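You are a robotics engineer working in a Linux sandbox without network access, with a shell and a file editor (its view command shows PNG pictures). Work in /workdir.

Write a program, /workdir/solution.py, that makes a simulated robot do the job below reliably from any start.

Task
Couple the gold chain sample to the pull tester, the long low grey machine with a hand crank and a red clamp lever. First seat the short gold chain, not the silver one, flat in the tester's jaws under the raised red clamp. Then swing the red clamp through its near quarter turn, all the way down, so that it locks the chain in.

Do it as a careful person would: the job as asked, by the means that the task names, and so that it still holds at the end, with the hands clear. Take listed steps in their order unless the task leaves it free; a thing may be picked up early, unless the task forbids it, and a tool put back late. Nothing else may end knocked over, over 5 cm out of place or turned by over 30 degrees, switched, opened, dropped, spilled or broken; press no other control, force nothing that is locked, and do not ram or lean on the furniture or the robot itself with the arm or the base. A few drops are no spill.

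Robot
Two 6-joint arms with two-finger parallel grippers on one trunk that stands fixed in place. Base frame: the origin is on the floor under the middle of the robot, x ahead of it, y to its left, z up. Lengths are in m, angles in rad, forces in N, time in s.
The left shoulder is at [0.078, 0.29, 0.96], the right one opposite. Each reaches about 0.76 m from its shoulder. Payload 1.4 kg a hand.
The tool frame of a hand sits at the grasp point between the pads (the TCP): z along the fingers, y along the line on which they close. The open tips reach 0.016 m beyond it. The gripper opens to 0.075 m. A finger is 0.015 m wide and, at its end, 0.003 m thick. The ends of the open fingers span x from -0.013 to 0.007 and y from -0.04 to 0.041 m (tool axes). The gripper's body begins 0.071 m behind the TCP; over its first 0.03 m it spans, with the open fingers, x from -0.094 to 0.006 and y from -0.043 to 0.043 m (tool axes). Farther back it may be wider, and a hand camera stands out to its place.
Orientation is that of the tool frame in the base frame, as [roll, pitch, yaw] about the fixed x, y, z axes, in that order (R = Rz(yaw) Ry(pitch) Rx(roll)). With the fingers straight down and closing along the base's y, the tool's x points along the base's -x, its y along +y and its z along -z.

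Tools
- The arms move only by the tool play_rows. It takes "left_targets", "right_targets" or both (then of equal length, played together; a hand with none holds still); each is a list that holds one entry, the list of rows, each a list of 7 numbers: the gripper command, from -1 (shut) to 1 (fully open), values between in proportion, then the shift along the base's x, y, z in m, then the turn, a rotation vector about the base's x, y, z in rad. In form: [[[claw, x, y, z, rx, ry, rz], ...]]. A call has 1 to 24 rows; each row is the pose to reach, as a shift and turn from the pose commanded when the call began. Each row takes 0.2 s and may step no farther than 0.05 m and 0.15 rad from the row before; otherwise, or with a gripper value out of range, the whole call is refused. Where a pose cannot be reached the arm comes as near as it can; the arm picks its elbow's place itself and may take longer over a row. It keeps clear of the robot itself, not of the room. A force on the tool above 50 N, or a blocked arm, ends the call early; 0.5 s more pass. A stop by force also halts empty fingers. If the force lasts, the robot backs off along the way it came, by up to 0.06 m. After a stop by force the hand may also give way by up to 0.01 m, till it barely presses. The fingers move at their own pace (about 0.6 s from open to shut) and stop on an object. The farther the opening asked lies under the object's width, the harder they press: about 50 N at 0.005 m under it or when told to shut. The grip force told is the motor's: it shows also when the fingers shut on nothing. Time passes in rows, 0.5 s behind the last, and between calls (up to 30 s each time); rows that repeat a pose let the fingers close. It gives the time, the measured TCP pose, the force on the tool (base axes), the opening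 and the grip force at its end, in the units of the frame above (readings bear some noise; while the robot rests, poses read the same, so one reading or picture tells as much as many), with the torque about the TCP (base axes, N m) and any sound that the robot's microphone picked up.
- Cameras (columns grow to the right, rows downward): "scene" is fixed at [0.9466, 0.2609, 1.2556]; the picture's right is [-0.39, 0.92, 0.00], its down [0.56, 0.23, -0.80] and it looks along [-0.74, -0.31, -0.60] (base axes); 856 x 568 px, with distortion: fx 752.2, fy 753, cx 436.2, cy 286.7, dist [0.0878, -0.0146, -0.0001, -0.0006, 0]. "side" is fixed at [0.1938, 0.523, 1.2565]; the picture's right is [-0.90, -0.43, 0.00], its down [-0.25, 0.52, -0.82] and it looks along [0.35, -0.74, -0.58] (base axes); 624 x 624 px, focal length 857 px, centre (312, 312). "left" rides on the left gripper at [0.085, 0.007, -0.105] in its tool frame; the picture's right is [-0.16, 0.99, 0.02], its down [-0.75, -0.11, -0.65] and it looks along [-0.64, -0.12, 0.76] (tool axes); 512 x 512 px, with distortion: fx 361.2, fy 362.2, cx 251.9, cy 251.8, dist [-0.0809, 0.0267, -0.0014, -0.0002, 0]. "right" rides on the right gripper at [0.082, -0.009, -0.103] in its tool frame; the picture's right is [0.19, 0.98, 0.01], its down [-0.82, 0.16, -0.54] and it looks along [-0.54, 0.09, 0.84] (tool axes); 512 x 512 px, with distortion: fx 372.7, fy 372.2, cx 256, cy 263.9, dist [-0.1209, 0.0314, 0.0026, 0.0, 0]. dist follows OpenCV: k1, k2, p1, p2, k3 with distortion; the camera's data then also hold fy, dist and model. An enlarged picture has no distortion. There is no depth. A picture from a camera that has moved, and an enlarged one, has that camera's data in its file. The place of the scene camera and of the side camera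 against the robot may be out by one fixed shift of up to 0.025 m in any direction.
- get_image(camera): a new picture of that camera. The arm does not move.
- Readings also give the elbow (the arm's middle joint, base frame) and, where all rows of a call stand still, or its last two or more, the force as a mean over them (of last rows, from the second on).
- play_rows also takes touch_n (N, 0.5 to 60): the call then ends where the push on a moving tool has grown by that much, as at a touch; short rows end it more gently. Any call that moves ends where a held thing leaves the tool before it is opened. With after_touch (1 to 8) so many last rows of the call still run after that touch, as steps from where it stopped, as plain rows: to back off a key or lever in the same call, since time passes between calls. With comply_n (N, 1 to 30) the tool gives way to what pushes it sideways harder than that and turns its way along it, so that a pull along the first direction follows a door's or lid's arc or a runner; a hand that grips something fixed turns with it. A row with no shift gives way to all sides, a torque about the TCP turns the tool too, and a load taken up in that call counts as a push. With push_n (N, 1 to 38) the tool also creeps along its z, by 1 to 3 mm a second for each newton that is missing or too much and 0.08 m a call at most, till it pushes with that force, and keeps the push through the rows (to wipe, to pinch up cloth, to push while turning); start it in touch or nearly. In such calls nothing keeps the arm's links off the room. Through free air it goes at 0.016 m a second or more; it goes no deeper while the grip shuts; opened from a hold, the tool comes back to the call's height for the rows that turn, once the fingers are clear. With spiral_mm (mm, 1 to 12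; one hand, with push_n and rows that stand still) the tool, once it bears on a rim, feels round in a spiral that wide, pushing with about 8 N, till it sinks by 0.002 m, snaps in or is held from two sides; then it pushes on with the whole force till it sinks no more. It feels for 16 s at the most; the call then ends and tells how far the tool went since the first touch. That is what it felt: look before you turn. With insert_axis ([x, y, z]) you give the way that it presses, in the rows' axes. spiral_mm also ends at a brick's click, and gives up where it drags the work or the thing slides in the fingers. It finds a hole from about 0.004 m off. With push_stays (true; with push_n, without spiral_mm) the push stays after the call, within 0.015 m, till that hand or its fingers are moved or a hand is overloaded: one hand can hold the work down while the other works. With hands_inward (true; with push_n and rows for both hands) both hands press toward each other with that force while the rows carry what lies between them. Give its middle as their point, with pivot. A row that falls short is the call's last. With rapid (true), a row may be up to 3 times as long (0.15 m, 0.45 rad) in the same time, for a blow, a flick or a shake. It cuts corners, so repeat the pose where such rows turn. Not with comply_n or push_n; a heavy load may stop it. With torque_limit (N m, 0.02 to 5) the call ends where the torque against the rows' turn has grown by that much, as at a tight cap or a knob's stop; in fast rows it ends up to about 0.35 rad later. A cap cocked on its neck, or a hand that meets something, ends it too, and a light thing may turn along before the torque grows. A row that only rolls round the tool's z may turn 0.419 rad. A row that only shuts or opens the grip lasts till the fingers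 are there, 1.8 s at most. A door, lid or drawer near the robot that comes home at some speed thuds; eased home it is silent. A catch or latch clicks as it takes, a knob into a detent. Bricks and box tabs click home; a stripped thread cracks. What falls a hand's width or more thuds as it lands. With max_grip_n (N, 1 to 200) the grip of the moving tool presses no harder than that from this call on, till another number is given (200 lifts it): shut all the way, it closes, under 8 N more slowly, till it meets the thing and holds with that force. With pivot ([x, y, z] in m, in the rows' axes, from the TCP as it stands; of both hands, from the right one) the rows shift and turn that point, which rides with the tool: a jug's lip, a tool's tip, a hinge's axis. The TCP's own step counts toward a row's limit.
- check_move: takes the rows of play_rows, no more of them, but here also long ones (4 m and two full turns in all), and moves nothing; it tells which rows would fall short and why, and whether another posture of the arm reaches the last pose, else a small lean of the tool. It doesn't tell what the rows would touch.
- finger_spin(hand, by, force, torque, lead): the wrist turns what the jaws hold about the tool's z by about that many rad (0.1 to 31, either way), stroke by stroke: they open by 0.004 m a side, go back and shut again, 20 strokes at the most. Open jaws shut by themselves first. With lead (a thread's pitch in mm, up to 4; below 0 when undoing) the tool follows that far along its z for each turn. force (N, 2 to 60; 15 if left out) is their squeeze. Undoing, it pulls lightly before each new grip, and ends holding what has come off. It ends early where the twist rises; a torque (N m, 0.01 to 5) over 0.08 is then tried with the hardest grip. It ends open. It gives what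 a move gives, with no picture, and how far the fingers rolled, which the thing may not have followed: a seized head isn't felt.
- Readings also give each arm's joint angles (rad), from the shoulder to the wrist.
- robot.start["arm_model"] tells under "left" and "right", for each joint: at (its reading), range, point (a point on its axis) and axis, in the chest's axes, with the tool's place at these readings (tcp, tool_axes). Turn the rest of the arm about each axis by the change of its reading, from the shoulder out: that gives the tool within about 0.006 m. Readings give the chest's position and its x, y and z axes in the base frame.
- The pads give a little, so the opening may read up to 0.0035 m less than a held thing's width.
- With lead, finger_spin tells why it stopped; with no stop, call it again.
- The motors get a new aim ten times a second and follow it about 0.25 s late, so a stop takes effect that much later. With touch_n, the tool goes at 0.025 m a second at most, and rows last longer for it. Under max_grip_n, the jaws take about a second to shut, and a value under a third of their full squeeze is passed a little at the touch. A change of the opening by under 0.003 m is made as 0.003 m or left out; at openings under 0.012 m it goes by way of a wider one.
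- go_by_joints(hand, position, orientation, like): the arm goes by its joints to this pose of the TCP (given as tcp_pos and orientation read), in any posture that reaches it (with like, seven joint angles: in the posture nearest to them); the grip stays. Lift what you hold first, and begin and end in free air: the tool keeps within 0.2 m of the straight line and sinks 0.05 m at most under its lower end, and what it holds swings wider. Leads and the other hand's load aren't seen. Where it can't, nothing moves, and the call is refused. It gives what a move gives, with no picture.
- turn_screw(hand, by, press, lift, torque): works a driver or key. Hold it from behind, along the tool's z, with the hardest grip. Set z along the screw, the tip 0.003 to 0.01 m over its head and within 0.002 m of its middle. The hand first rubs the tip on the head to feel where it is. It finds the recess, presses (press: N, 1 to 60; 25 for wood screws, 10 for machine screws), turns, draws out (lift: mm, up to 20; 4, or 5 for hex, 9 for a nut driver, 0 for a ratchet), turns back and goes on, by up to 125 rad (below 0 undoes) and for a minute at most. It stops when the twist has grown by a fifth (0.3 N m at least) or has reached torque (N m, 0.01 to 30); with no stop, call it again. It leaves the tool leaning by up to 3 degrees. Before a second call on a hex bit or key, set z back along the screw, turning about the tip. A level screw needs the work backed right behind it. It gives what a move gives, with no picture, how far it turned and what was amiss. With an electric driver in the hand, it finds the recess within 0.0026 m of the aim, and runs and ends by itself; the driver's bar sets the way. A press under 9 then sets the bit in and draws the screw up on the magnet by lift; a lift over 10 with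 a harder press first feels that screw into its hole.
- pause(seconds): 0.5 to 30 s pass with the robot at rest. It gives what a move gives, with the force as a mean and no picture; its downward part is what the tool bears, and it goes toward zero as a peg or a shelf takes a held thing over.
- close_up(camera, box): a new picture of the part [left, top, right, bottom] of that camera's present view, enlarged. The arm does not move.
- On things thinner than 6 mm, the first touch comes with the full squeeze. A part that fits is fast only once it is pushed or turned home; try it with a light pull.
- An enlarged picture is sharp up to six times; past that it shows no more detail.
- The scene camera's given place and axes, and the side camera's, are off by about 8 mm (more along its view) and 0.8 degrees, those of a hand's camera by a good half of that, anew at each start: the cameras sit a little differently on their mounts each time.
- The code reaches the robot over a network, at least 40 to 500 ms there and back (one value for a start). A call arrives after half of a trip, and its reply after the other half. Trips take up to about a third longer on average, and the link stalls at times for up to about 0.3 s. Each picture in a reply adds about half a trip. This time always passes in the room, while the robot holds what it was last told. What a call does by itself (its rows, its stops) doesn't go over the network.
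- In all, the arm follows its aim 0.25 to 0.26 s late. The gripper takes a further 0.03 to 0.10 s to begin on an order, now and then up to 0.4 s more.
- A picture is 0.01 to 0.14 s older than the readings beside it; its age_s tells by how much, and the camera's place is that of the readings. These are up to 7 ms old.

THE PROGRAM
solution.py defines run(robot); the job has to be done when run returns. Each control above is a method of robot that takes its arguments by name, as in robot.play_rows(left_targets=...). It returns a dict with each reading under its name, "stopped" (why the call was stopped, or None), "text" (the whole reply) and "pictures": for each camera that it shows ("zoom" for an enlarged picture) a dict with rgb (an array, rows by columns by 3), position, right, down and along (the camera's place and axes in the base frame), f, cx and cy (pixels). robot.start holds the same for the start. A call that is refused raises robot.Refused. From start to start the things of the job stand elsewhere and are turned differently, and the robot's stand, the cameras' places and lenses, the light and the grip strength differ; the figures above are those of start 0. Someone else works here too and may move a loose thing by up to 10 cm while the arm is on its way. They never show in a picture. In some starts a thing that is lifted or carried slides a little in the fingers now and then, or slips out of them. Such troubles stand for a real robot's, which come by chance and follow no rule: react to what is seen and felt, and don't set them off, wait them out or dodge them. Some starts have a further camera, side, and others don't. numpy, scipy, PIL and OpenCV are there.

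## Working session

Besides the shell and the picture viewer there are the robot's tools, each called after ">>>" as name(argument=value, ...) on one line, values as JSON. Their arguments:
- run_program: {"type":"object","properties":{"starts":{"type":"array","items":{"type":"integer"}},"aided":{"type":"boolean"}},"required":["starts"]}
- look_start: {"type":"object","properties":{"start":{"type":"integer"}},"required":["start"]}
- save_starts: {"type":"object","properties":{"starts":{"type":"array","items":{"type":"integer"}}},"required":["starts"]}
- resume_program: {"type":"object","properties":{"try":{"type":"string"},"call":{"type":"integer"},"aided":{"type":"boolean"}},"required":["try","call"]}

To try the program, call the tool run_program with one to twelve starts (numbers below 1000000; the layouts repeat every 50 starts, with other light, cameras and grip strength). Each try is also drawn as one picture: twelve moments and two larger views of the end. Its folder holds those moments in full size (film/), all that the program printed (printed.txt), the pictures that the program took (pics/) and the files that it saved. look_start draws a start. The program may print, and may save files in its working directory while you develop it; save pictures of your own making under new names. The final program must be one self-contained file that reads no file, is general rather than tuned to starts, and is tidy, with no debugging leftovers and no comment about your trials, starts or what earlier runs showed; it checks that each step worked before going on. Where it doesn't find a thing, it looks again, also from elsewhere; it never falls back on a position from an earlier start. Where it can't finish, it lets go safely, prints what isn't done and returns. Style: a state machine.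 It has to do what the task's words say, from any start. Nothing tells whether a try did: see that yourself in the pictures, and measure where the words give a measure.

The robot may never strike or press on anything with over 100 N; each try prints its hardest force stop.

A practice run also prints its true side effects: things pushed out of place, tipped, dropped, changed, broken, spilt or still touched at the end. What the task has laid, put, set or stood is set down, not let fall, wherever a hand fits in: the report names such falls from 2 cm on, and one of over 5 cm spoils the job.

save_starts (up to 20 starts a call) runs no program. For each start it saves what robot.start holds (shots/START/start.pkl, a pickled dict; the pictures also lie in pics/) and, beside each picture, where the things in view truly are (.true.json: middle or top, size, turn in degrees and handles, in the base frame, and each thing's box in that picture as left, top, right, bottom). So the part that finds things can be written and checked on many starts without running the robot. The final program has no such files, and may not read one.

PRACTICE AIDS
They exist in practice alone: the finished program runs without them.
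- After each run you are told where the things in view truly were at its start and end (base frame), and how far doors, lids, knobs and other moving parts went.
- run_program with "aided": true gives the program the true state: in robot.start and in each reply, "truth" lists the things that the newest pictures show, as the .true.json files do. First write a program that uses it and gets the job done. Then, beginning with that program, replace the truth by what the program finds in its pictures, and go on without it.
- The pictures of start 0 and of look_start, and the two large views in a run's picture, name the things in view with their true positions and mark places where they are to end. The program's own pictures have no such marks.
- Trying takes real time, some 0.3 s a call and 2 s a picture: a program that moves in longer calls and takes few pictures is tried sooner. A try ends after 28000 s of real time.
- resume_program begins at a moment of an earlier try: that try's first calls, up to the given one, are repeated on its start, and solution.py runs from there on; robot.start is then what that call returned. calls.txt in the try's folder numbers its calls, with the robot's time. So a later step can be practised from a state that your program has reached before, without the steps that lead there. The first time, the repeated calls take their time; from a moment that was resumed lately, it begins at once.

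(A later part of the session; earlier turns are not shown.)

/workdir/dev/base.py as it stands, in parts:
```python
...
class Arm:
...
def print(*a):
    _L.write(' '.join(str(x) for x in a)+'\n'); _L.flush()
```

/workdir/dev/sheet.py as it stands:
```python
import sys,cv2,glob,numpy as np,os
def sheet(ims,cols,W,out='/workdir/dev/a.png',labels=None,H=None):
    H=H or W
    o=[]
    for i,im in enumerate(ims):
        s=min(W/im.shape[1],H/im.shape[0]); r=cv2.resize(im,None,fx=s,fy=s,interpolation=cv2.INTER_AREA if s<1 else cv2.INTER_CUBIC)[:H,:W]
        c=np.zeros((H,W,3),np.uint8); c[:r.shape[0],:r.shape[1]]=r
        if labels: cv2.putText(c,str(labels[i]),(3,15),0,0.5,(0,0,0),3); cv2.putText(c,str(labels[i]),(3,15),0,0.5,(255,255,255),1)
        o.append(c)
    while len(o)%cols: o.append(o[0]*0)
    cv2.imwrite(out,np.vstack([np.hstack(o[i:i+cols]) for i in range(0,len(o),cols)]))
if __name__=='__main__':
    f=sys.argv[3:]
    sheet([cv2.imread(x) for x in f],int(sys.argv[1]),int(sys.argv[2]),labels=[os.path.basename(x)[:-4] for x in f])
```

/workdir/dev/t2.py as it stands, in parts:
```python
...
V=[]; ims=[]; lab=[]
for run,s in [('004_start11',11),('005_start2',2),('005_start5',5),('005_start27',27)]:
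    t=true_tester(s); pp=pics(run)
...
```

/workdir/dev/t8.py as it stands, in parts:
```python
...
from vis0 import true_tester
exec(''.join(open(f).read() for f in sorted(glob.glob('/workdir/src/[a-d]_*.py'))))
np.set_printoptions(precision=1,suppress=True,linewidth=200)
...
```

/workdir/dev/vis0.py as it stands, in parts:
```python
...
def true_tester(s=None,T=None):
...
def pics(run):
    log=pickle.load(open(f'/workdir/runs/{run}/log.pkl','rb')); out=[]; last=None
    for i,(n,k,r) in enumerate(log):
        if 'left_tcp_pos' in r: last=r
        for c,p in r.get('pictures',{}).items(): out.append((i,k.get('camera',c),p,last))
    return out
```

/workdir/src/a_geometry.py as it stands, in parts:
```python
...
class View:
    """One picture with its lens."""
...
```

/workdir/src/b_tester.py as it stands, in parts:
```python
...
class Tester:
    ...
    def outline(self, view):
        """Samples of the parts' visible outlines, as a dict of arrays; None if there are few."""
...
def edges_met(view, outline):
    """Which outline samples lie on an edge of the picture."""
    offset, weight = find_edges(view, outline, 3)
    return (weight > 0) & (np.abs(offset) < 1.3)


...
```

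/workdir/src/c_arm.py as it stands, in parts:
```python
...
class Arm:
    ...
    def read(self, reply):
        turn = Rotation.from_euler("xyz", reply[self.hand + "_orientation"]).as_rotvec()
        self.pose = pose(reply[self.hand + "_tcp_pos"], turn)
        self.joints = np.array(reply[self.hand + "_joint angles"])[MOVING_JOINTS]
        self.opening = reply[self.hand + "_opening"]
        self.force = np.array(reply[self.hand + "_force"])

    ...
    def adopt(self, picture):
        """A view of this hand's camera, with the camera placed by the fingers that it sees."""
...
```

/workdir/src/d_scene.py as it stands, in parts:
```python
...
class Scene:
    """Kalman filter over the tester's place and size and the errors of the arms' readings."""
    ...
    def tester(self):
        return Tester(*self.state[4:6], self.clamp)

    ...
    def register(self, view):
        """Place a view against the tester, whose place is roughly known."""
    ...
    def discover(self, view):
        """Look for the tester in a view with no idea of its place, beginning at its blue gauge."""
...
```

View /workdir/start0/pics/000_scene.png

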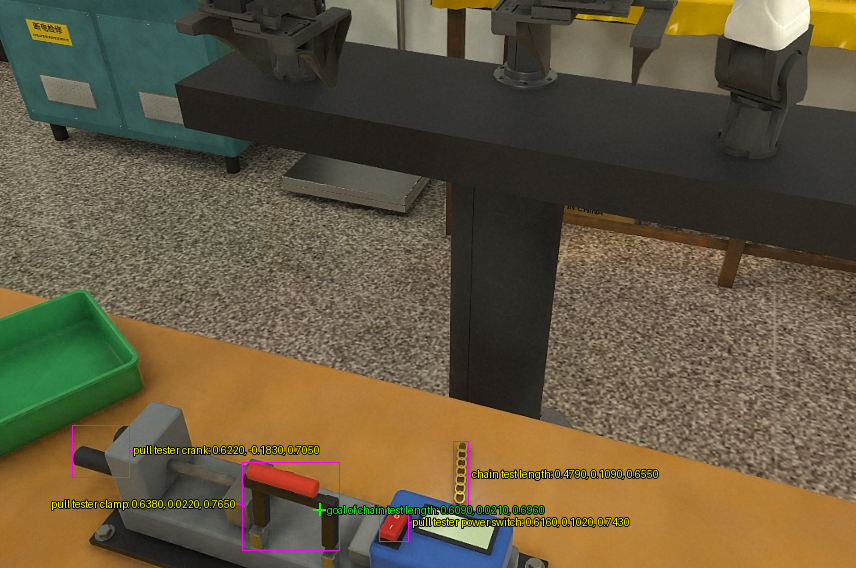

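View /workdir/start0/pics/000_side.png

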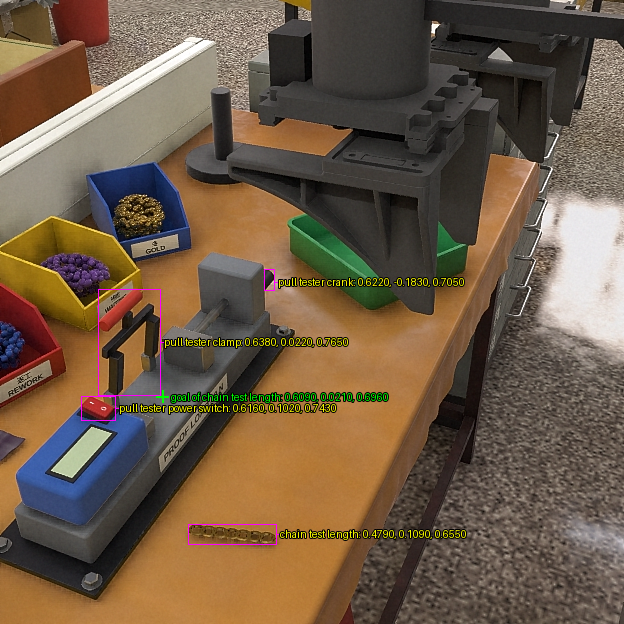

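```bash
cd /workdir && ls runs/005_start5/pics runs/004_start11/pics && python dev/sheet.py 4 400 runs/005_start5/pics/*.png && cat runs/005_start5/dbg.txt | head -30; cat dev/e1.py
```

```text
runs/004_start11/pics:
000_left.json
000_left.png
000_right.json
000_right.png
000_scene.json
000_scene.png
000_side.json
000_side.png
006_zoom.json
006_zoom.png
007_zoom.json
007_zoom.png
009_left.json
009_left.png
012_left.json
012_left.png
014_left.json
014_left.png
016_left.json
016_left.png
019_left.json
019_left.png
020_zoom.json
020_zoom.png
021_zoom.json
021_zoom.png
023_left.json
023_left.png
025_left.json
025_left.png
028_left.json
028_left.png
032_right.json
032_right.png
034_right.json
034_right.png
036_right.json
036_right.png
039_right.json
039_right.png
041_right.json
041_right.png
042_zoom.json
042_zoom.png
043_zoom.json
043_zoom.png
046_right.json
046_right.png
048_right.json
048_right.png
051_right.json
051_right.png

runs/005_start5/pics:
000_left.json
000_left.png
000_right.json
000_right.png
000_scene.json
000_scene.png
000_side.json
000_side.png
006_zoom.json
006_zoom.png
007_zoom.json
007_zoom.png
009_left.json
009_left.png
012_left.json
012_left.png
014_left.json
014_left.png
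015_zoom.json
015_zoom.png
016_zoom.json
016_zoom.png
020_right.json
020_right.png
023_right.json
023_right.png
025_right.json
025_right.png
028_right.json
028_right.png
030_right.json
030_right.png
031_zoom.json
031_zoom.png
032_zoom.json
032_zoom.png
035_right.json
035_right.png
037_right.json
037_right.png
040_right.json
040_right.png
park left t 3.7 p [0.2684 0.3597 1.0251] p-cmd [-1.6 -0.3 -1.9] rot [ 0.5 -0.1  0. ] fk [-0.1 -0.1  0.4] F [-4.3 -2.6 -3.3] op 0.0751 {}
park right t 7.1 p [ 0.2705 -0.3588  1.0242] p-cmd [ 0.5  1.2 -2.8] rot [ 0.1  0.3 -0.1] fk [ 0.4 -0.3  0. ] F [0.8 0.5 0.8] op 0.0751 {}
0 left t 11.1 p [0.3581 0.0819 1.0579] p-cmd [-1.9  1.9  0.9] rot [-0.1 -0.1 -0.1] fk [0.  0.  0.2] F [-0.7  1.4 -0.4] op 0.0751 {}
no ik 1
no ik 2
3 left t 14.1 p [0.4541 0.0342 0.9015] p-cmd [-1.  -0.6  4.5] rot [-0.1 -0.5  0.2] fk [ 0.  -0.1  0.3] F [-7.   5.3 -1.9] op 0.0751 {}
4 left t 17.1 p [ 0.4922 -0.0555  0.909 ] p-cmd [-1.3  0.4 -8. ] rot [0.3 0.9 0.3] fk [ 0.2  0.1 -0.3] F [ 4.  -3.8  0.5] op 0.0449 {}
no ik 5
no ik 6
no ik 7
0 right t 25.8 p [ 0.3584 -0.0803  1.057 ] p-cmd [-1.6 -0.3  0. ] rot [ 0.2 -0.2  0.4] fk [ 0.2 -0.5  0. ] F [-3.7 -3.6 -3.6] op 0.0751 {}
1 right t 28.6 p [ 0.4918 -0.086   0.9799] p-cmd [-1.2 -0.1  2.9] rot [ 0.3 -0.2 -0. ] fk [ 0.  -0.4  0.5] F [-6.3 -2.3 -2.6] op 0.0751 {}
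2 right t 31.0 p [ 0.5325 -0.0855  0.8922] p-cmd [-0.5  1.1  5.2] rot [ 0.3 -0.6 -0.2] fk [-0.2 -0.1  0. ] F [-6.6 -2.6 -1.1] op 0.0751 {}
3 right t 33.9 p [ 0.4521 -0.2037  0.8935] p-cmd [ 1.2  1.5 -3.5] rot [-0.1  0.4 -0.3] fk [-0.3 -0.  -0. ] F [4.5 2.  0. ] op 0.0751 {}
4 right t 36.9 p [ 0.4922 -0.1164  0.912 ] p-cmd [-0.3 -0.5 -5. ] rot [ 0.1  1.  -0.3] fk [-0.1 -0.9 -0.3] F [3.2 2.2 0.1] op 0.0449 {}
5 right t 40.1 p [ 0.5601 -0.0872  0.8416] p-cmd [-2.9 -0.1  4.6] rot [-0.  -0.5 -0.1] fk [-0.2 -0.3  0.4] F [-4.6 -1.8  0.1] op 0.0129 {}
6 right t 42.1 p [ 0.5866 -0.0871  0.8213] p-cmd [-1.4  0.5  4.3] rot [ 0.2 -0.7 -0.1] fk [-0.7 -0.2 -0.3] F [-6.4 -4.1  0.5] op 0.0129 {}
7 right t 46.1 p [ 0.495  -0.0847  0.9708] p-cmd [ 2.   1.2 -6.2] rot [-0.8  0.5  0.6] fk [-0.1 -0.1  0.5] F [3.1 2.3 0.8] op 0.0 {}
def main(robot):
    T=truth(robot.start); J=np.array(T['pull tester jaws']['top']); Y=rz(T['pull tester jaws']['yaw']+90)
    A={h:Arm(robot,h) for h in ('left','right')}
    for h,sg in (('left',1),('right',-1)):
        a=A[h]; a.move([a.p[0],a.p[1],max(a.p[2],J[2]+0.2)]); a.move([0.27,sg*0.36,J[2]+0.25],DOWN); a.rep('park')
    for cam in ('scene','side'):
        p=robot.start['pictures'][cam]; d=J-p['position']; z=d@p['along']
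        u,v=p['cx']+p['f']*(d@p['right'])/z, p['cy']+p['f']*(d@p['down'])/z
        hh=p['f']*0.2/z; H,W=p['rgb'].shape[:2]
        robot.close_up(camera=cam,box=[max(0,int(u-hh)),max(0,int(v-hh*.7)),min(W,int(u+hh)),min(H,int(v+hh*.7))])
    for h,sg in (('left',1),('right',-1)):
        a=A[h]
        poses=[([0.36,sg*0.08,J[2]+0.28],ry(-20)@DOWN,1),
               (J+Y@[-0.12,0,0.2],Y@ry(-25)@DOWN,1),
               (J+Y@[-0.08,0,0.11],Y@ry(-20)@DOWN,1),
               (J+Y@[-0.16,sg*0.12,0.12],Y@ry(-10)@rz(-sg*40)@DOWN,1),
               (J+Y@[-0.12,sg*0.03,0.14],Y@ry(-35)@rz(-sg*90)@DOWN,0.2),
               (J+Y@[-0.05,0,0.06],Y@ry(-35)@rz(-sg*90)@DOWN,-0.65),
               (J+Y@[-0.025,0,0.04],Y@ry(-35)@rz(-sg*90)@DOWN,-0.65),
               (J+Y@[-0.12,0,0.2],Y@ry(-25)@DOWN,-1)]
        for i,(p,R,g) in enumerate(poses):
            if a.k.ik(np.array(p),R) is None: print('no ik',i); continue
            a.move(p,R,g,hold=2); a.rep(str(i)); robot.get_image(camera=h)
            if i==4:
                for cam in ('scene','side'):
                    p=robot.start['pictures'][cam]; d=a.p-a.R[:,2]*0.04-a.R[:,0]*0.02-p['position']; z=d@p['along']
                    u,v=p['cx']+p['f']*(d@p['right'])/z, p['cy']+p['f']*(d@p['down'])/z
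                    hh=p['f']*0.11/z; H,W=p['rgb'].shape[:2]
                    try: robot.close_up(camera=cam,box=[max(0,int(u-hh)),max(0,int(v-hh)),min(W,int(u+hh)),min(H,int(v+hh))])
                    except robot.Refused: pass
        a.move([0.27,sg*0.36,J[2]+0.25],DOWN,1)
```

View /workdir/dev/a.png

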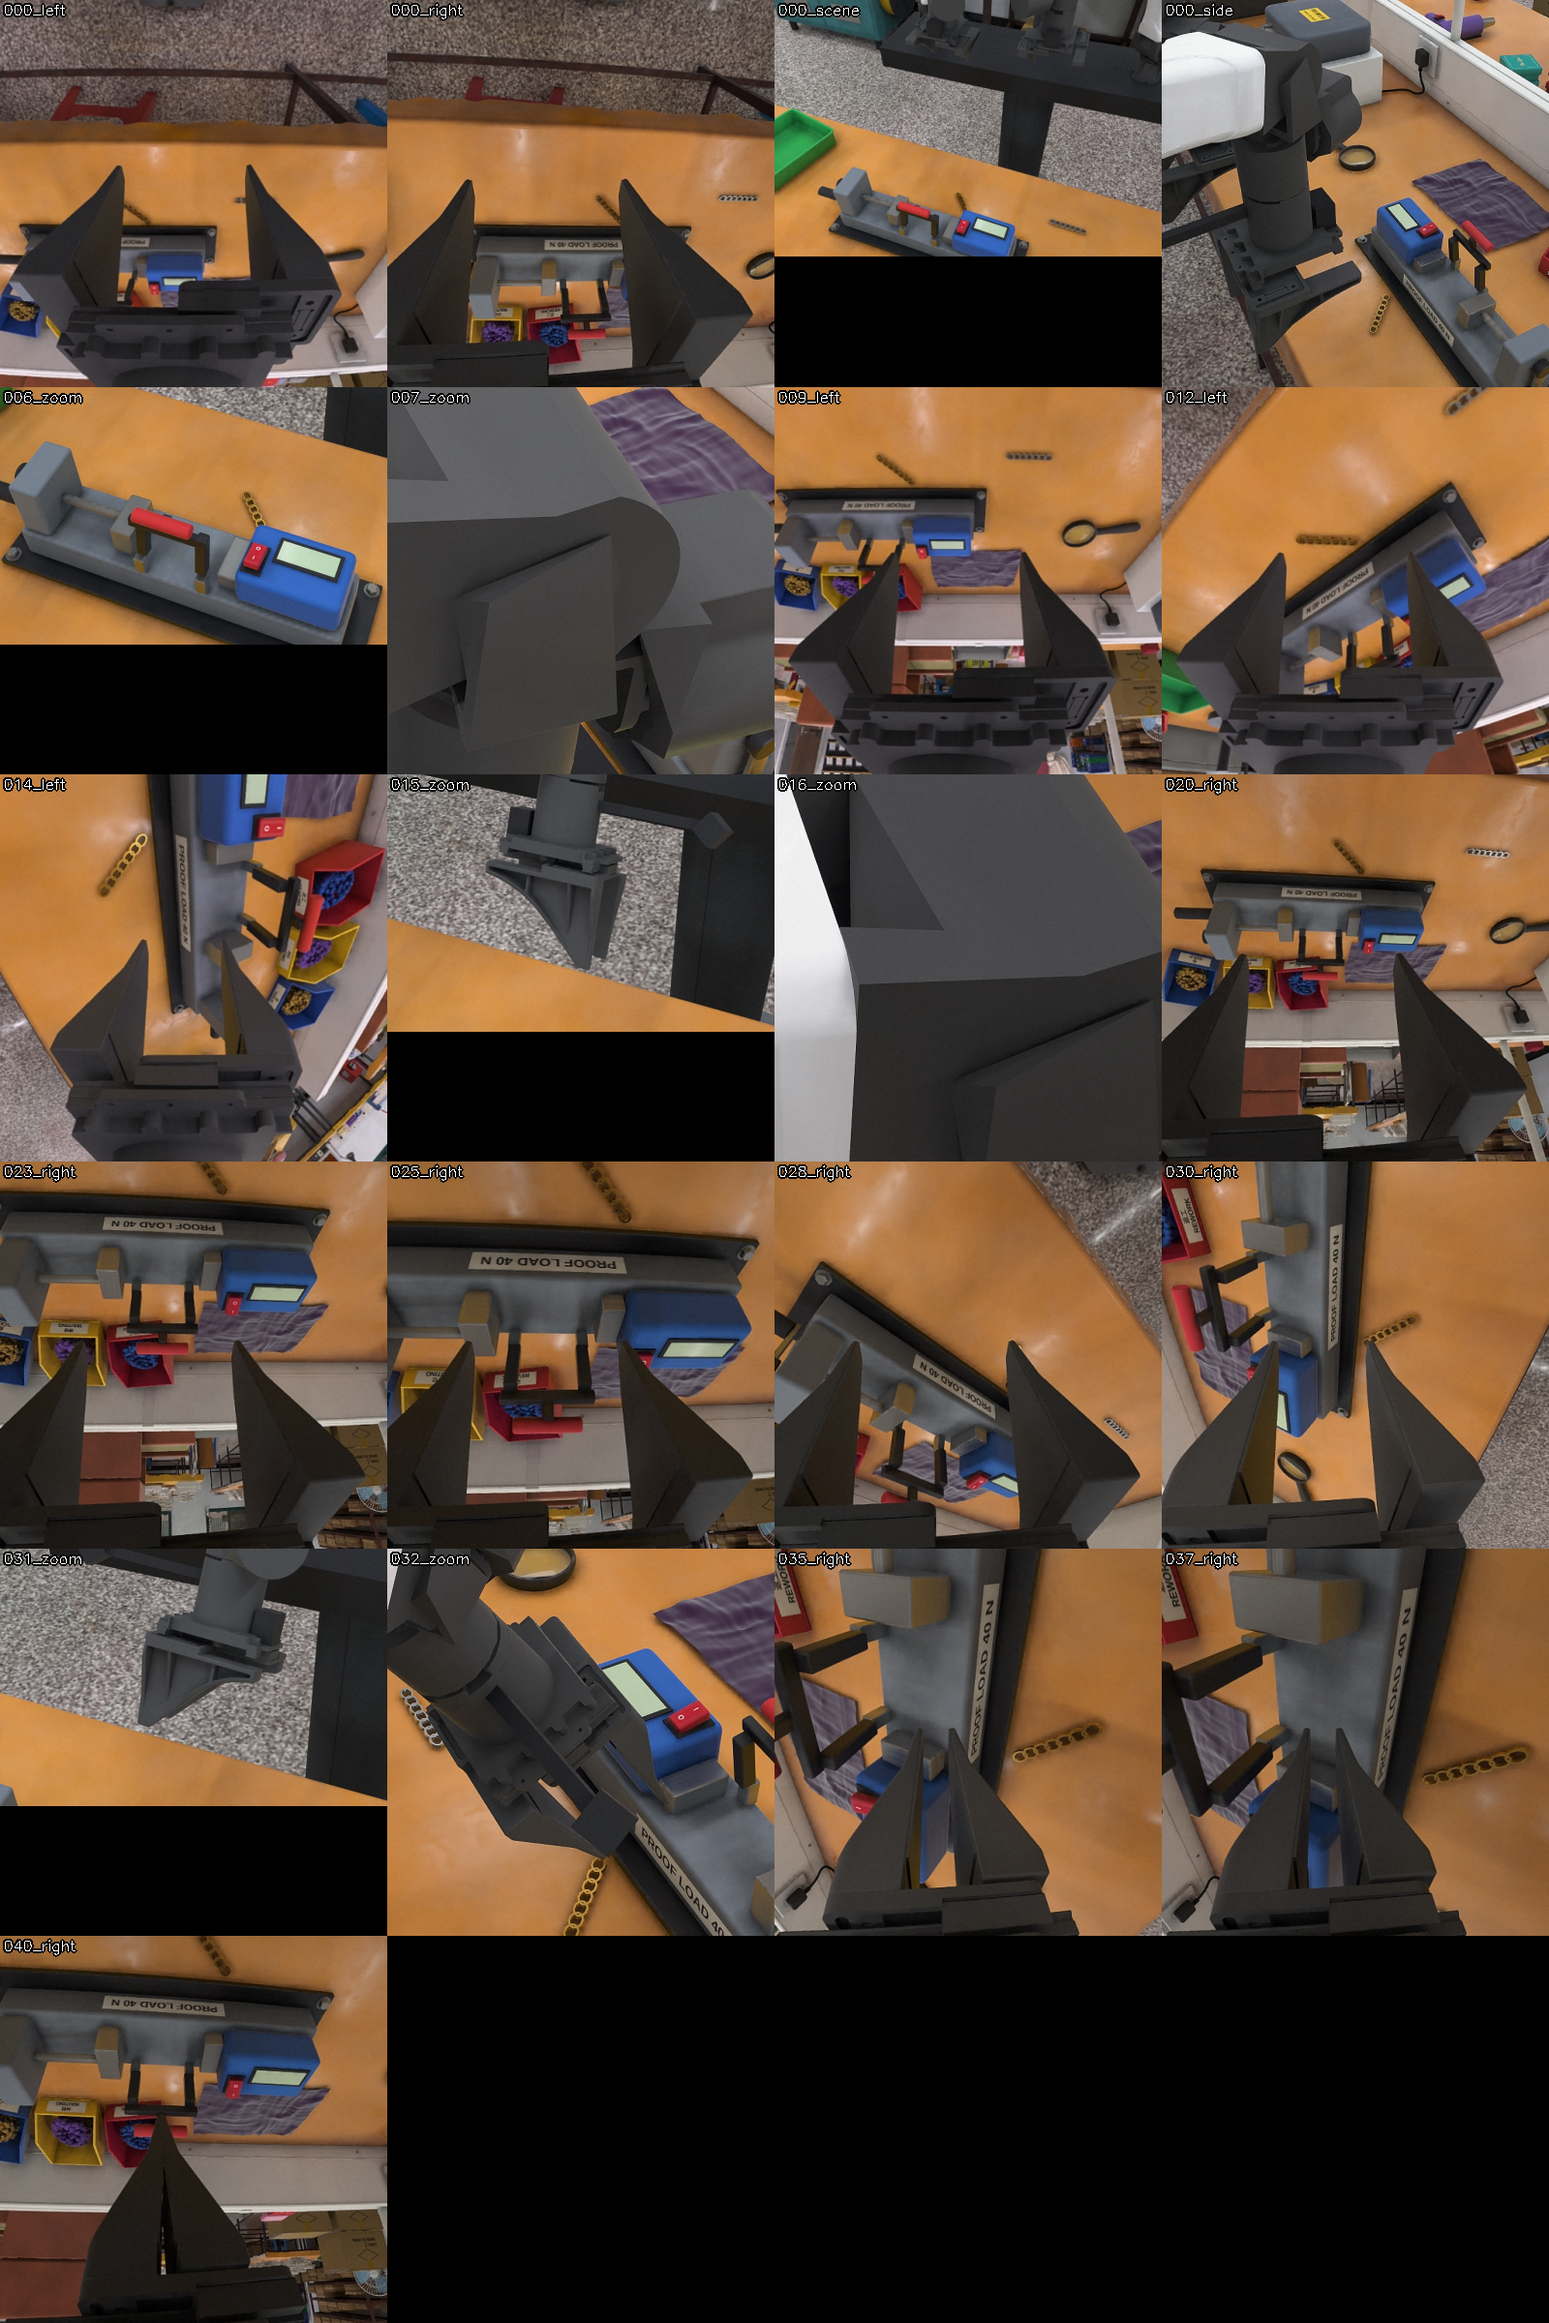

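```bash
cd /workdir && export OMP_NUM_THREADS=1 && cat > dev/t9.py <<'E'
import sys,pickle,time,glob
sys.path.insert(0,'/workdir/dev')
from vis0 import true_tester,pics
exec(''.join(open(f).read() for f in sorted(glob.glob('/workdir/src/[a-d]_*.py'))))
np.set_printoptions(precision=1,suppress=True,linewidth=200)
class R: pass
for run in ('004_start11','005_start2','005_start5','005_start27'):
    s=int(run.split('start')[1]); t=true_tester(s)
    P=pics(run); r=R(); r.start=P[0][3]
    arms={h:Arm(r,h) for h in('left','right')}; sc=Scene(); found=False
    print(run,(t*[1e3,1e3,1e3,1/DEG,100,100]))
    for i,cam,p,last in P:
        if i and cam in('scene','side'): continue
        t0=time.time()
        if cam in arms: arms[cam].read(last); v=arms[cam].adopt(p)
        else: v=View(p)
        ok=sc.register(v) if found else sc.discover(v); found|=ok
        o=sc.tester.outline(v) if v.pose is not None else None
        m=edges_met(v,o) if o else np.zeros(1)
        print(' ',i,cam,ok,'%.2f %d'%(m.mean(),m.sum()),(sc.state[:6]-t)*[1e3,1e3,1e3,1/DEG,100,100],np.sqrt(np.diag(sc.cover))[:6]*[1e3,1e3,1e3,1/DEG,100,100],sc.state[30:]*np.r_[[1e3]*3,[1/DEG]*3],'%.1fs'%(time.time()-t0))
E
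python dev/t9.py
```

```text
004_start11 [557.8 -19.4 765.    4.3 107.1 101. ]
  0 scene True 0.91 364 [  8.  -26.5  50.9   0.4  -5.9  -4.8] [22.3 39.3 42.2  1.   6.8  6.6] [ 0.  -0.1  0.2 -0.7 -0.2  0.3] 0.2s
  0 right True 0.93 181 [1.8 5.4 0.7 0.5 0.7 1.1] [12.8  9.4 13.8  0.9  3.5  3.6] [-0.   0.  -0.1  0.   0.  -0. ] 0.2s
  0 left True 0.97 263 [0.6 3.3 0.3 0.6 0.1 0.6] [8.5 5.4 9.2 0.8 2.3 2.6] [ 0.1  0.  -0.1 -0.  -0.   0. ] 0.1s
  0 side True 0.77 255 [-0.1  2.5  1.4  0.3 -0.3  0.2] [7.3 5.  7.4 0.6 1.7 1.9] [-7.8 -0.2 -4.7  0.2 -0.6 -0.3] 0.2s
  8 left True 0.94 375 [ 0.1  2.6  1.1  0.3 -0.1  0.5] [6.8 4.9 7.  0.6 1.6 1.7] [ 0.4  0.2  0.1 -0.1  0.1  0.1] 0.2s
  10 left True 0.92 417 [-0.6  1.9  1.4  0.1 -0.3  0.2] [5.1 4.7 5.7 0.5 1.1 1.2] [ 0.3  0.3  0.8 -0.1  0.1  0.1] 0.3s
  12 left True 0.90 402 [-0.8  1.8  1.7  0.1 -0.5  0. ] [4.3 4.6 4.8 0.5 0.8 0.9] [ 0.4 -0.2  0.3 -0.1  0.1  0.2] 0.4s
  14 left True 0.92 308 [ 0.   2.3  1.8  0.1 -0.4  0.1] [3.9 4.3 4.4 0.5 0.7 0.8] [-0.3 -0.3 -0.1 -0.1  0.1  0. ] 0.5s
  16 left True 0.88 310 [-0.6  2.1  2.9  0.1 -0.5 -0. ] [3.5 4.  4.2 0.5 0.7 0.8] [ 0.4 -0.2  1.2 -0.1  0.2  0.1] 0.5s
  20 left True 0.87 288 [-0.8  2.   3.7  0.1 -0.6 -0.2] [3.2 3.9 3.9 0.5 0.6 0.7] [-0.6 -0.4  0.4 -0.1  0.   0.3] 0.1s
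  22 left True 0.94 328 [-1.   2.   4.2  0.  -0.8 -0.3] [3.1 3.8 3.7 0.5 0.5 0.6] [-0.3 -0.1  0.4 -0.1  0.   0.3] 0.1s
  24 left True 0.93 415 [-1.1  2.1  4.3  0.1 -0.8 -0.3] [3.  3.8 3.7 0.5 0.5 0.6] [ 1.  -0.4 -0.1  0.   0.2  0.2] 0.1s
  27 right True 0.93 333 [-1.6  1.4  3.9  0.  -0.7 -0.2] [2.9 3.6 3.5 0.4 0.5 0.6] [ 0.4 -0.   0.   0.1  0.2 -0.1] 0.2s
  29 right True 0.93 411 [-1.8  0.8  3.3  0.  -0.7 -0.2] [2.7 3.3 3.4 0.4 0.5 0.6] [ 0.2 -0.  -0.   0.1  0.1 -0.1] 0.3s
  31 right True 0.92 410 [-2.3 -0.   3.  -0.1 -0.7 -0.1] [2.5 3.1 3.2 0.4 0.5 0.5] [ 0.2  0.6 -0.2  0.1  0.1 -0.2] 0.4s
  33 right True 0.92 240 [-2.3 -0.2  3.  -0.1 -0.6 -0. ] [2.4 3.  3.1 0.4 0.4 0.5] [-0.5  0.4  0.3 -0.1  0.  -0. ] 0.4s
  35 right True 0.94 306 [-3.6 -1.4  3.4 -0.2 -0.6 -0. ] [2.1 2.7 3.  0.4 0.4 0.5] [ 0.9 -0.2  1.   0.   0.2 -0.1] 0.5s
  39 right True 0.92 294 [-4.  -1.8  3.7 -0.2 -0.6 -0.1] [2.  2.5 2.9 0.3 0.4 0.5] [-0.7 -0.1  0.5 -0.   0.1 -0.2] 0.1s
  41 right True 0.94 323 [-4.2 -2.2  3.7 -0.2 -0.7 -0.1] [1.9 2.4 2.9 0.3 0.4 0.5] [-0.4 -0.2  0.2 -0.1  0.  -0.2] 0.1s
  43 right True 0.95 403 [-4.4 -2.4  3.7 -0.2 -0.7 -0.1] [1.9 2.4 2.8 0.3 0.4 0.5] [ 0.7  0.7  0.1  0.   0.1 -0.2] 0.1s
005_start2 [573.2 -35.9 794.    3.2 102.4 101. ]
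  0 scene True 0.92 315 [23.4  9.4 18.5 -0.1 -2.1 -1.6] [30.  22.4 46.9  1.   6.7  6.7] [ 0.  -0.   0.1 -0.  -0.3  0.4] 0.1s
  0 right True 0.87 151 [ 8.5  4.5 -4.3  0.2  1.3  1.9] [11.1 10.4 16.1  0.9  2.8  3. ] [-0. -0. -0. -0.  0.  0.] 0.2s
  0 left True 0.93 167 [ 7.1  1.7 -5.4  0.2  1.2  1.6] [ 9.5  6.6 10.7  0.8  2.4  2.7] [-0.   0.1 -0.   0.  -0.  -0. ] 0.1s
  0 side True 0.86 313 [ 5.6  1.1 -2.1  0.1  0.5  0.9] [8.6 6.4 9.8 0.6 2.  2.3] [ 1.3 14.5 -7.1 -0.3 -0.3  0.1] 0.1s
  8 left True 0.87 292 [ 5.   1.1 -1.8  0.2  0.4  0.9] [7.9 5.9 8.9 0.6 1.8 2. ] [ 0.2 -0.1  0.2  0.   0.1  0.1] 0.2s
  10 left True 0.89 264 [ 5.2  1.4 -0.1  0.2  0.   0.5] [6.  5.2 6.2 0.6 1.2 1.3] [ 0.2 -0.2  0.3 -0.1  0.1  0.1] 0.3s
  12 left True 0.84 230 [ 4.1  1.7  1.1  0.  -0.3  0.2] [5.1 4.9 5.8 0.5 1.  1.2] [ 0.3 -0.2  0.6 -0.   0.1  0. ] 0.4s
  16 left True 0.87 227 [ 3.1  2.3  2.5  0.1 -0.6 -0.1] [4.5 4.7 5.4 0.5 0.8 1. ] [-1.1 -0.3  0.2 -0.  -0.1  0.2] 0.1s
  18 left True 0.87 219 [ 2.7  2.6  3.4  0.1 -0.8 -0.3] [4.3 4.6 5.2 0.5 0.7 0.9] [-1.2 -0.3  0.1 -0.1 -0.1  0.2] 0.1s
  21 right True 0.86 241 [ 2.3  2.8  3.7  0.1 -0.7 -0.3] [4.2 4.3 4.8 0.5 0.7 0.9] [ 0.1 -0.2  0.3  0.   0.1  0. ] 0.2s
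  23 right True 0.89 322 [ 2.5  2.6  3.   0.1 -0.6 -0.2] [3.8 3.9 4.5 0.5 0.7 0.8] [ 0.3 -0.1 -0.1 -0.   0.1 -0.1] 0.3s
  25 right True 0.88 245 [ 2.2  2.6  2.6  0.1 -0.7 -0.2] [3.4 3.6 4.2 0.4 0.6 0.8] [-0.3 -0.5  0.   0.   0.1 -0. ] 0.4s
  27 right True 0.98 120 [ 2.1  2.4  2.4  0.1 -0.6 -0.2] [3.3 3.6 4.1 0.4 0.6 0.7] [-0.1  0.1 -0.1 -0.  -0.   0. ] 0.4s
  29 right True 0.90 255 [ 0.5  1.7  3.1  0.1 -0.7 -0.2] [2.9 3.3 3.9 0.4 0.6 0.7] [ 0.8  0.1  0.9 -0.1  0.2  0.1] 0.5s
  33 right True 0.87 229 [ 0.9  2.   3.   0.1 -0.6 -0.2] [2.6 3.1 3.7 0.4 0.5 0.7] [-0.2  0.6 -0.3  0.   0.  -0.2] 0.1s
  35 right True 0.82 206 [ 1.1  2.2  3.1  0.1 -0.6 -0.2] [2.5 3.  3.5 0.4 0.5 0.6] [-0.   0.3 -0.1  0.   0.  -0.1] 0.1s
  37 right True 0.91 294 [ 1.1  2.1  3.1  0.  -0.6 -0.2] [2.5 3.  3.5 0.4 0.5 0.6] [ 0.5  0.2  0.1 -0.   0.1 -0.1] 0.1s
005_start5 [612.8 -88.2 777.3  -1.2  97.1 103.6]
  0 scene True 0.90 300 [-30.4 -12.8 -21.7  -0.5   1.1   0.2] [31.4 25.5 47.8  1.   6.6  7. ] [-0.   0.1  0.2  0.   0.4 -0.4] 0.1s
  0 right True 0.92 147 [-12.6  -1.    9.5  -0.5  -3.1  -4.2] [10.6  9.4 14.1  0.9  2.5  2.9] [ 0. -0.  0.  0. -0.  0.] 0.3s
  0 left True 0.96 80 [-12.4  -0.2   9.6  -0.5  -3.1  -4. ] [10.1  7.4 12.2  0.8  2.2  2.7] [-0. -0.  0. -0. -0.  0.] 0.1s
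  0 side True 0.96 361 [-9.5 -1.9  5.1 -0.3 -1.9 -2.6] [ 9.2  6.7 11.1  0.6  1.9  2.3] [-0.1 -1.  17.   0.4  0.3  0.2] 0.1s
  8 left True 0.91 247 [-7.3 -0.9  2.5 -0.3 -1.3 -1.8] [8.2 6.  8.9 0.6 1.7 2. ] [ 0.4 -0.   0.2  0.   0.1 -0. ] 0.2s
  10 left True 0.89 216 [-4.6 -0.5  3.  -0.2 -1.1 -1.7] [6.1 5.4 6.4 0.6 1.2 1.5] [-0.  -0.6  0.2  0.1  0.   0.1] 0.3s
  12 left True 0.93 317 [-6.3 -1.   4.2 -0.2 -1.5 -2.1] [5.2 4.8 5.8 0.5 1.  1.3] [ 0.4 -0.3  0.7 -0.   0.1  0.1] 0.4s
  17 right True 0.92 302 [-6.1 -1.5  3.7 -0.3 -1.3 -1.9] [5.1 4.5 5.3 0.5 1.  1.2] [ 0.3 -0.1  0.1  0.   0.1  0. ] 0.2s
  19 right True 0.92 383 [-4.8 -3.2  2.1 -0.5 -0.8 -1.3] [4.2 4.  4.8 0.5 0.8 1. ] [ 0.8  0.5 -0.3 -0.1  0.1 -0.1] 0.3s
  21 right True 0.93 419 [-4.9 -3.5  1.5 -0.5 -0.8 -1.2] [3.6 3.8 4.3 0.4 0.7 0.8] [ 0.3  0.3 -0.  -0.   0.1 -0.1] 0.4s
  23 right True 0.90 225 [-4.4 -3.7  1.5 -0.5 -0.7 -1.1] [3.3 3.7 4.1 0.4 0.6 0.8] [-0.3  0.5  0.5 -0.   0.1 -0.1] 0.4s
  25 right True 0.95 319 [-5.  -3.6  2.3 -0.5 -0.7 -1.1] [2.9 3.4 3.9 0.4 0.6 0.7] [0.6 0.  0.5 0.  0.1 0.1] 0.5s
  29 right True 0.93 302 [-4.6 -3.6  2.4 -0.5 -0.7 -1.1] [2.6 3.3 3.7 0.4 0.5 0.7] [-0.8  0.2 -0.4  0.  -0.1 -0.1] 0.1s
  31 right True 0.87 273 [-4.7 -3.7  2.3 -0.5 -0.7 -1.1] [2.4 3.2 3.5 0.4 0.5 0.6] [-0.5 -0.  -0.2 -0.   0.  -0.1] 0.1s
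  33 right True 0.95 384 [-4.7 -3.9  2.3 -0.6 -0.6 -1. ] [2.4 3.2 3.4 0.4 0.5 0.6] [ 0.7  0.2  0.3  0.   0.1 -0.1] 0.1s
005_start27 [526.4 -39.8 708.7   3.3  92.8  89.6]
  0 scene True 0.91 323 [ 61.7  62.3 -65.6  -0.1   9.    8.8] [39.5 40.9 49.1  1.1  6.7  6.6] [ 0.1  0.1  0.9 -0.  -0.1  0.2] 0.1s
  0 right False 0.20 43 [ 61.7  62.3 -65.6  -0.1   9.    8.8] [39.5 40.9 49.1  1.1  6.7  6.6] [0. 0. 0. 0. 0. 0.] 0.3s
  0 left False 0.22 65 [ 61.7  62.3 -65.6  -0.1   9.    8.8] [39.5 40.9 49.1  1.1  6.7  6.6] [0. 0. 0. 0. 0. 0.] 0.3s
  0 side False 0.20 32 [ 61.7  62.3 -65.6  -0.1   9.    8.8] [39.5 40.9 49.1  1.1  6.7  6.6] [0. 0. 0. 0. 0. 0.] 0.2s
  8 left False 0.17 65 [ 61.7  62.3 -65.6  -0.1   9.    8.8] [39.5 40.9 49.1  1.1  6.7  6.6] [0. 0. 0. 0. 0. 0.] 0.4s
  10 left False 0.26 95 [ 61.7  62.3 -65.6  -0.1   9.    8.8] [39.5 40.9 49.1  1.1  6.7  6.6] [0. 0. 0. 0. 0. 0.] 0.5s
  12 left False 0.16 55 [ 61.7  62.3 -65.6  -0.1   9.    8.8] [39.5 40.9 49.1  1.1  6.7  6.6] [0. 0. 0. 0. 0. 0.] 0.6s
  14 left False 0.24 68 [ 61.7  62.3 -65.6  -0.1   9.    8.8] [39.5 40.9 49.1  1.1  6.7  6.6] [0. 0. 0. 0. 0. 0.] 0.7s
  16 left False 0.13 31 [ 61.7  62.3 -65.6  -0.1   9.    8.8] [39.5 40.9 49.1  1.1  6.7  6.6] [0. 0. 0. 0. 0. 0.] 0.7s
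  20 left False 0.11 26 [ 61.7  62.3 -65.6  -0.1   9.    8.8] [39.5 40.9 49.1  1.1  6.7  6.6] [0. 0. 0. 0. 0. 0.] 0.3s
  22 left False 0.11 26 [ 61.7  62.3 -65.6  -0.1   9.    8.8] [39.5 40.9 49.1  1.1  6.7  6.6] [0. 0. 0. 0. 0. 0.] 0.3s
  24 left False 0.27 100 [ 61.7  62.3 -65.6  -0.1   9.    8.8] [39.5 40.9 49.1  1.1  6.7  6.6] [0. 0. 0. 0. 0. 0.] 0.3s
  27 right True 0.89 315 [-8.3 -3.6  4.9 -0.2 -1.4 -1.5] [13.5  8.1 14.7  0.9  3.3  3.3] [-0.1  0.1  0.   0.   0.  -0.1] 0.4s
  29 right True 0.93 372 [-7.1 -2.9  0.3 -0.  -0.5 -0.8] [7.9 6.5 8.4 0.9 1.8 1.9] [-0.2 -0.3 -0.2  0.1 -0.  -0.1] 0.3s
  31 right True 0.94 420 [-6.4 -3.   0.4 -0.1 -0.4 -0.9] [6.1 6.1 5.7 0.8 1.1 1.2] [-0.1 -0.  -0.1  0.1 -0.  -0.1] 0.4s
  33 right True 0.95 205 [-5.  -3.2  0.1 -0.1  0.  -0.6] [5.2 5.9 5.3 0.8 0.9 1. ] [-0.4  0.1 -0.1  0.  -0.  -0. ] 0.4s
  35 right True 0.92 288 [-6.  -3.1  0.5  0.1  0.  -0.5] [4.4 5.4 4.9 0.7 0.9 1. ] [ 0.6 -0.   0.5  0.   0.2 -0. ] 0.5s
  39 right True 0.94 310 [-5.5 -2.8  1.6  0.2 -0.1 -0.7] [3.9 5.1 4.3 0.7 0.8 0.8] [-0.3  0.4  0.4  0.1  0.1 -0.3] 0.1s
  41 right True 0.95 328 [-5.4 -2.7  1.9  0.2 -0.2 -0.8] [3.7 5.  4.  0.7 0.7 0.8] [-0.1  0.2  0.2  0.1  0.  -0.2] 0.1s
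  43 right True 0.94 371 [-5.6 -2.9  2.1  0.2 -0.2 -0.8] [3.7 5.  3.9 0.7 0.7 0.7] [ 0.7  0.7 -0.2 -0.1  0.1 -0.2] 0.1s
```

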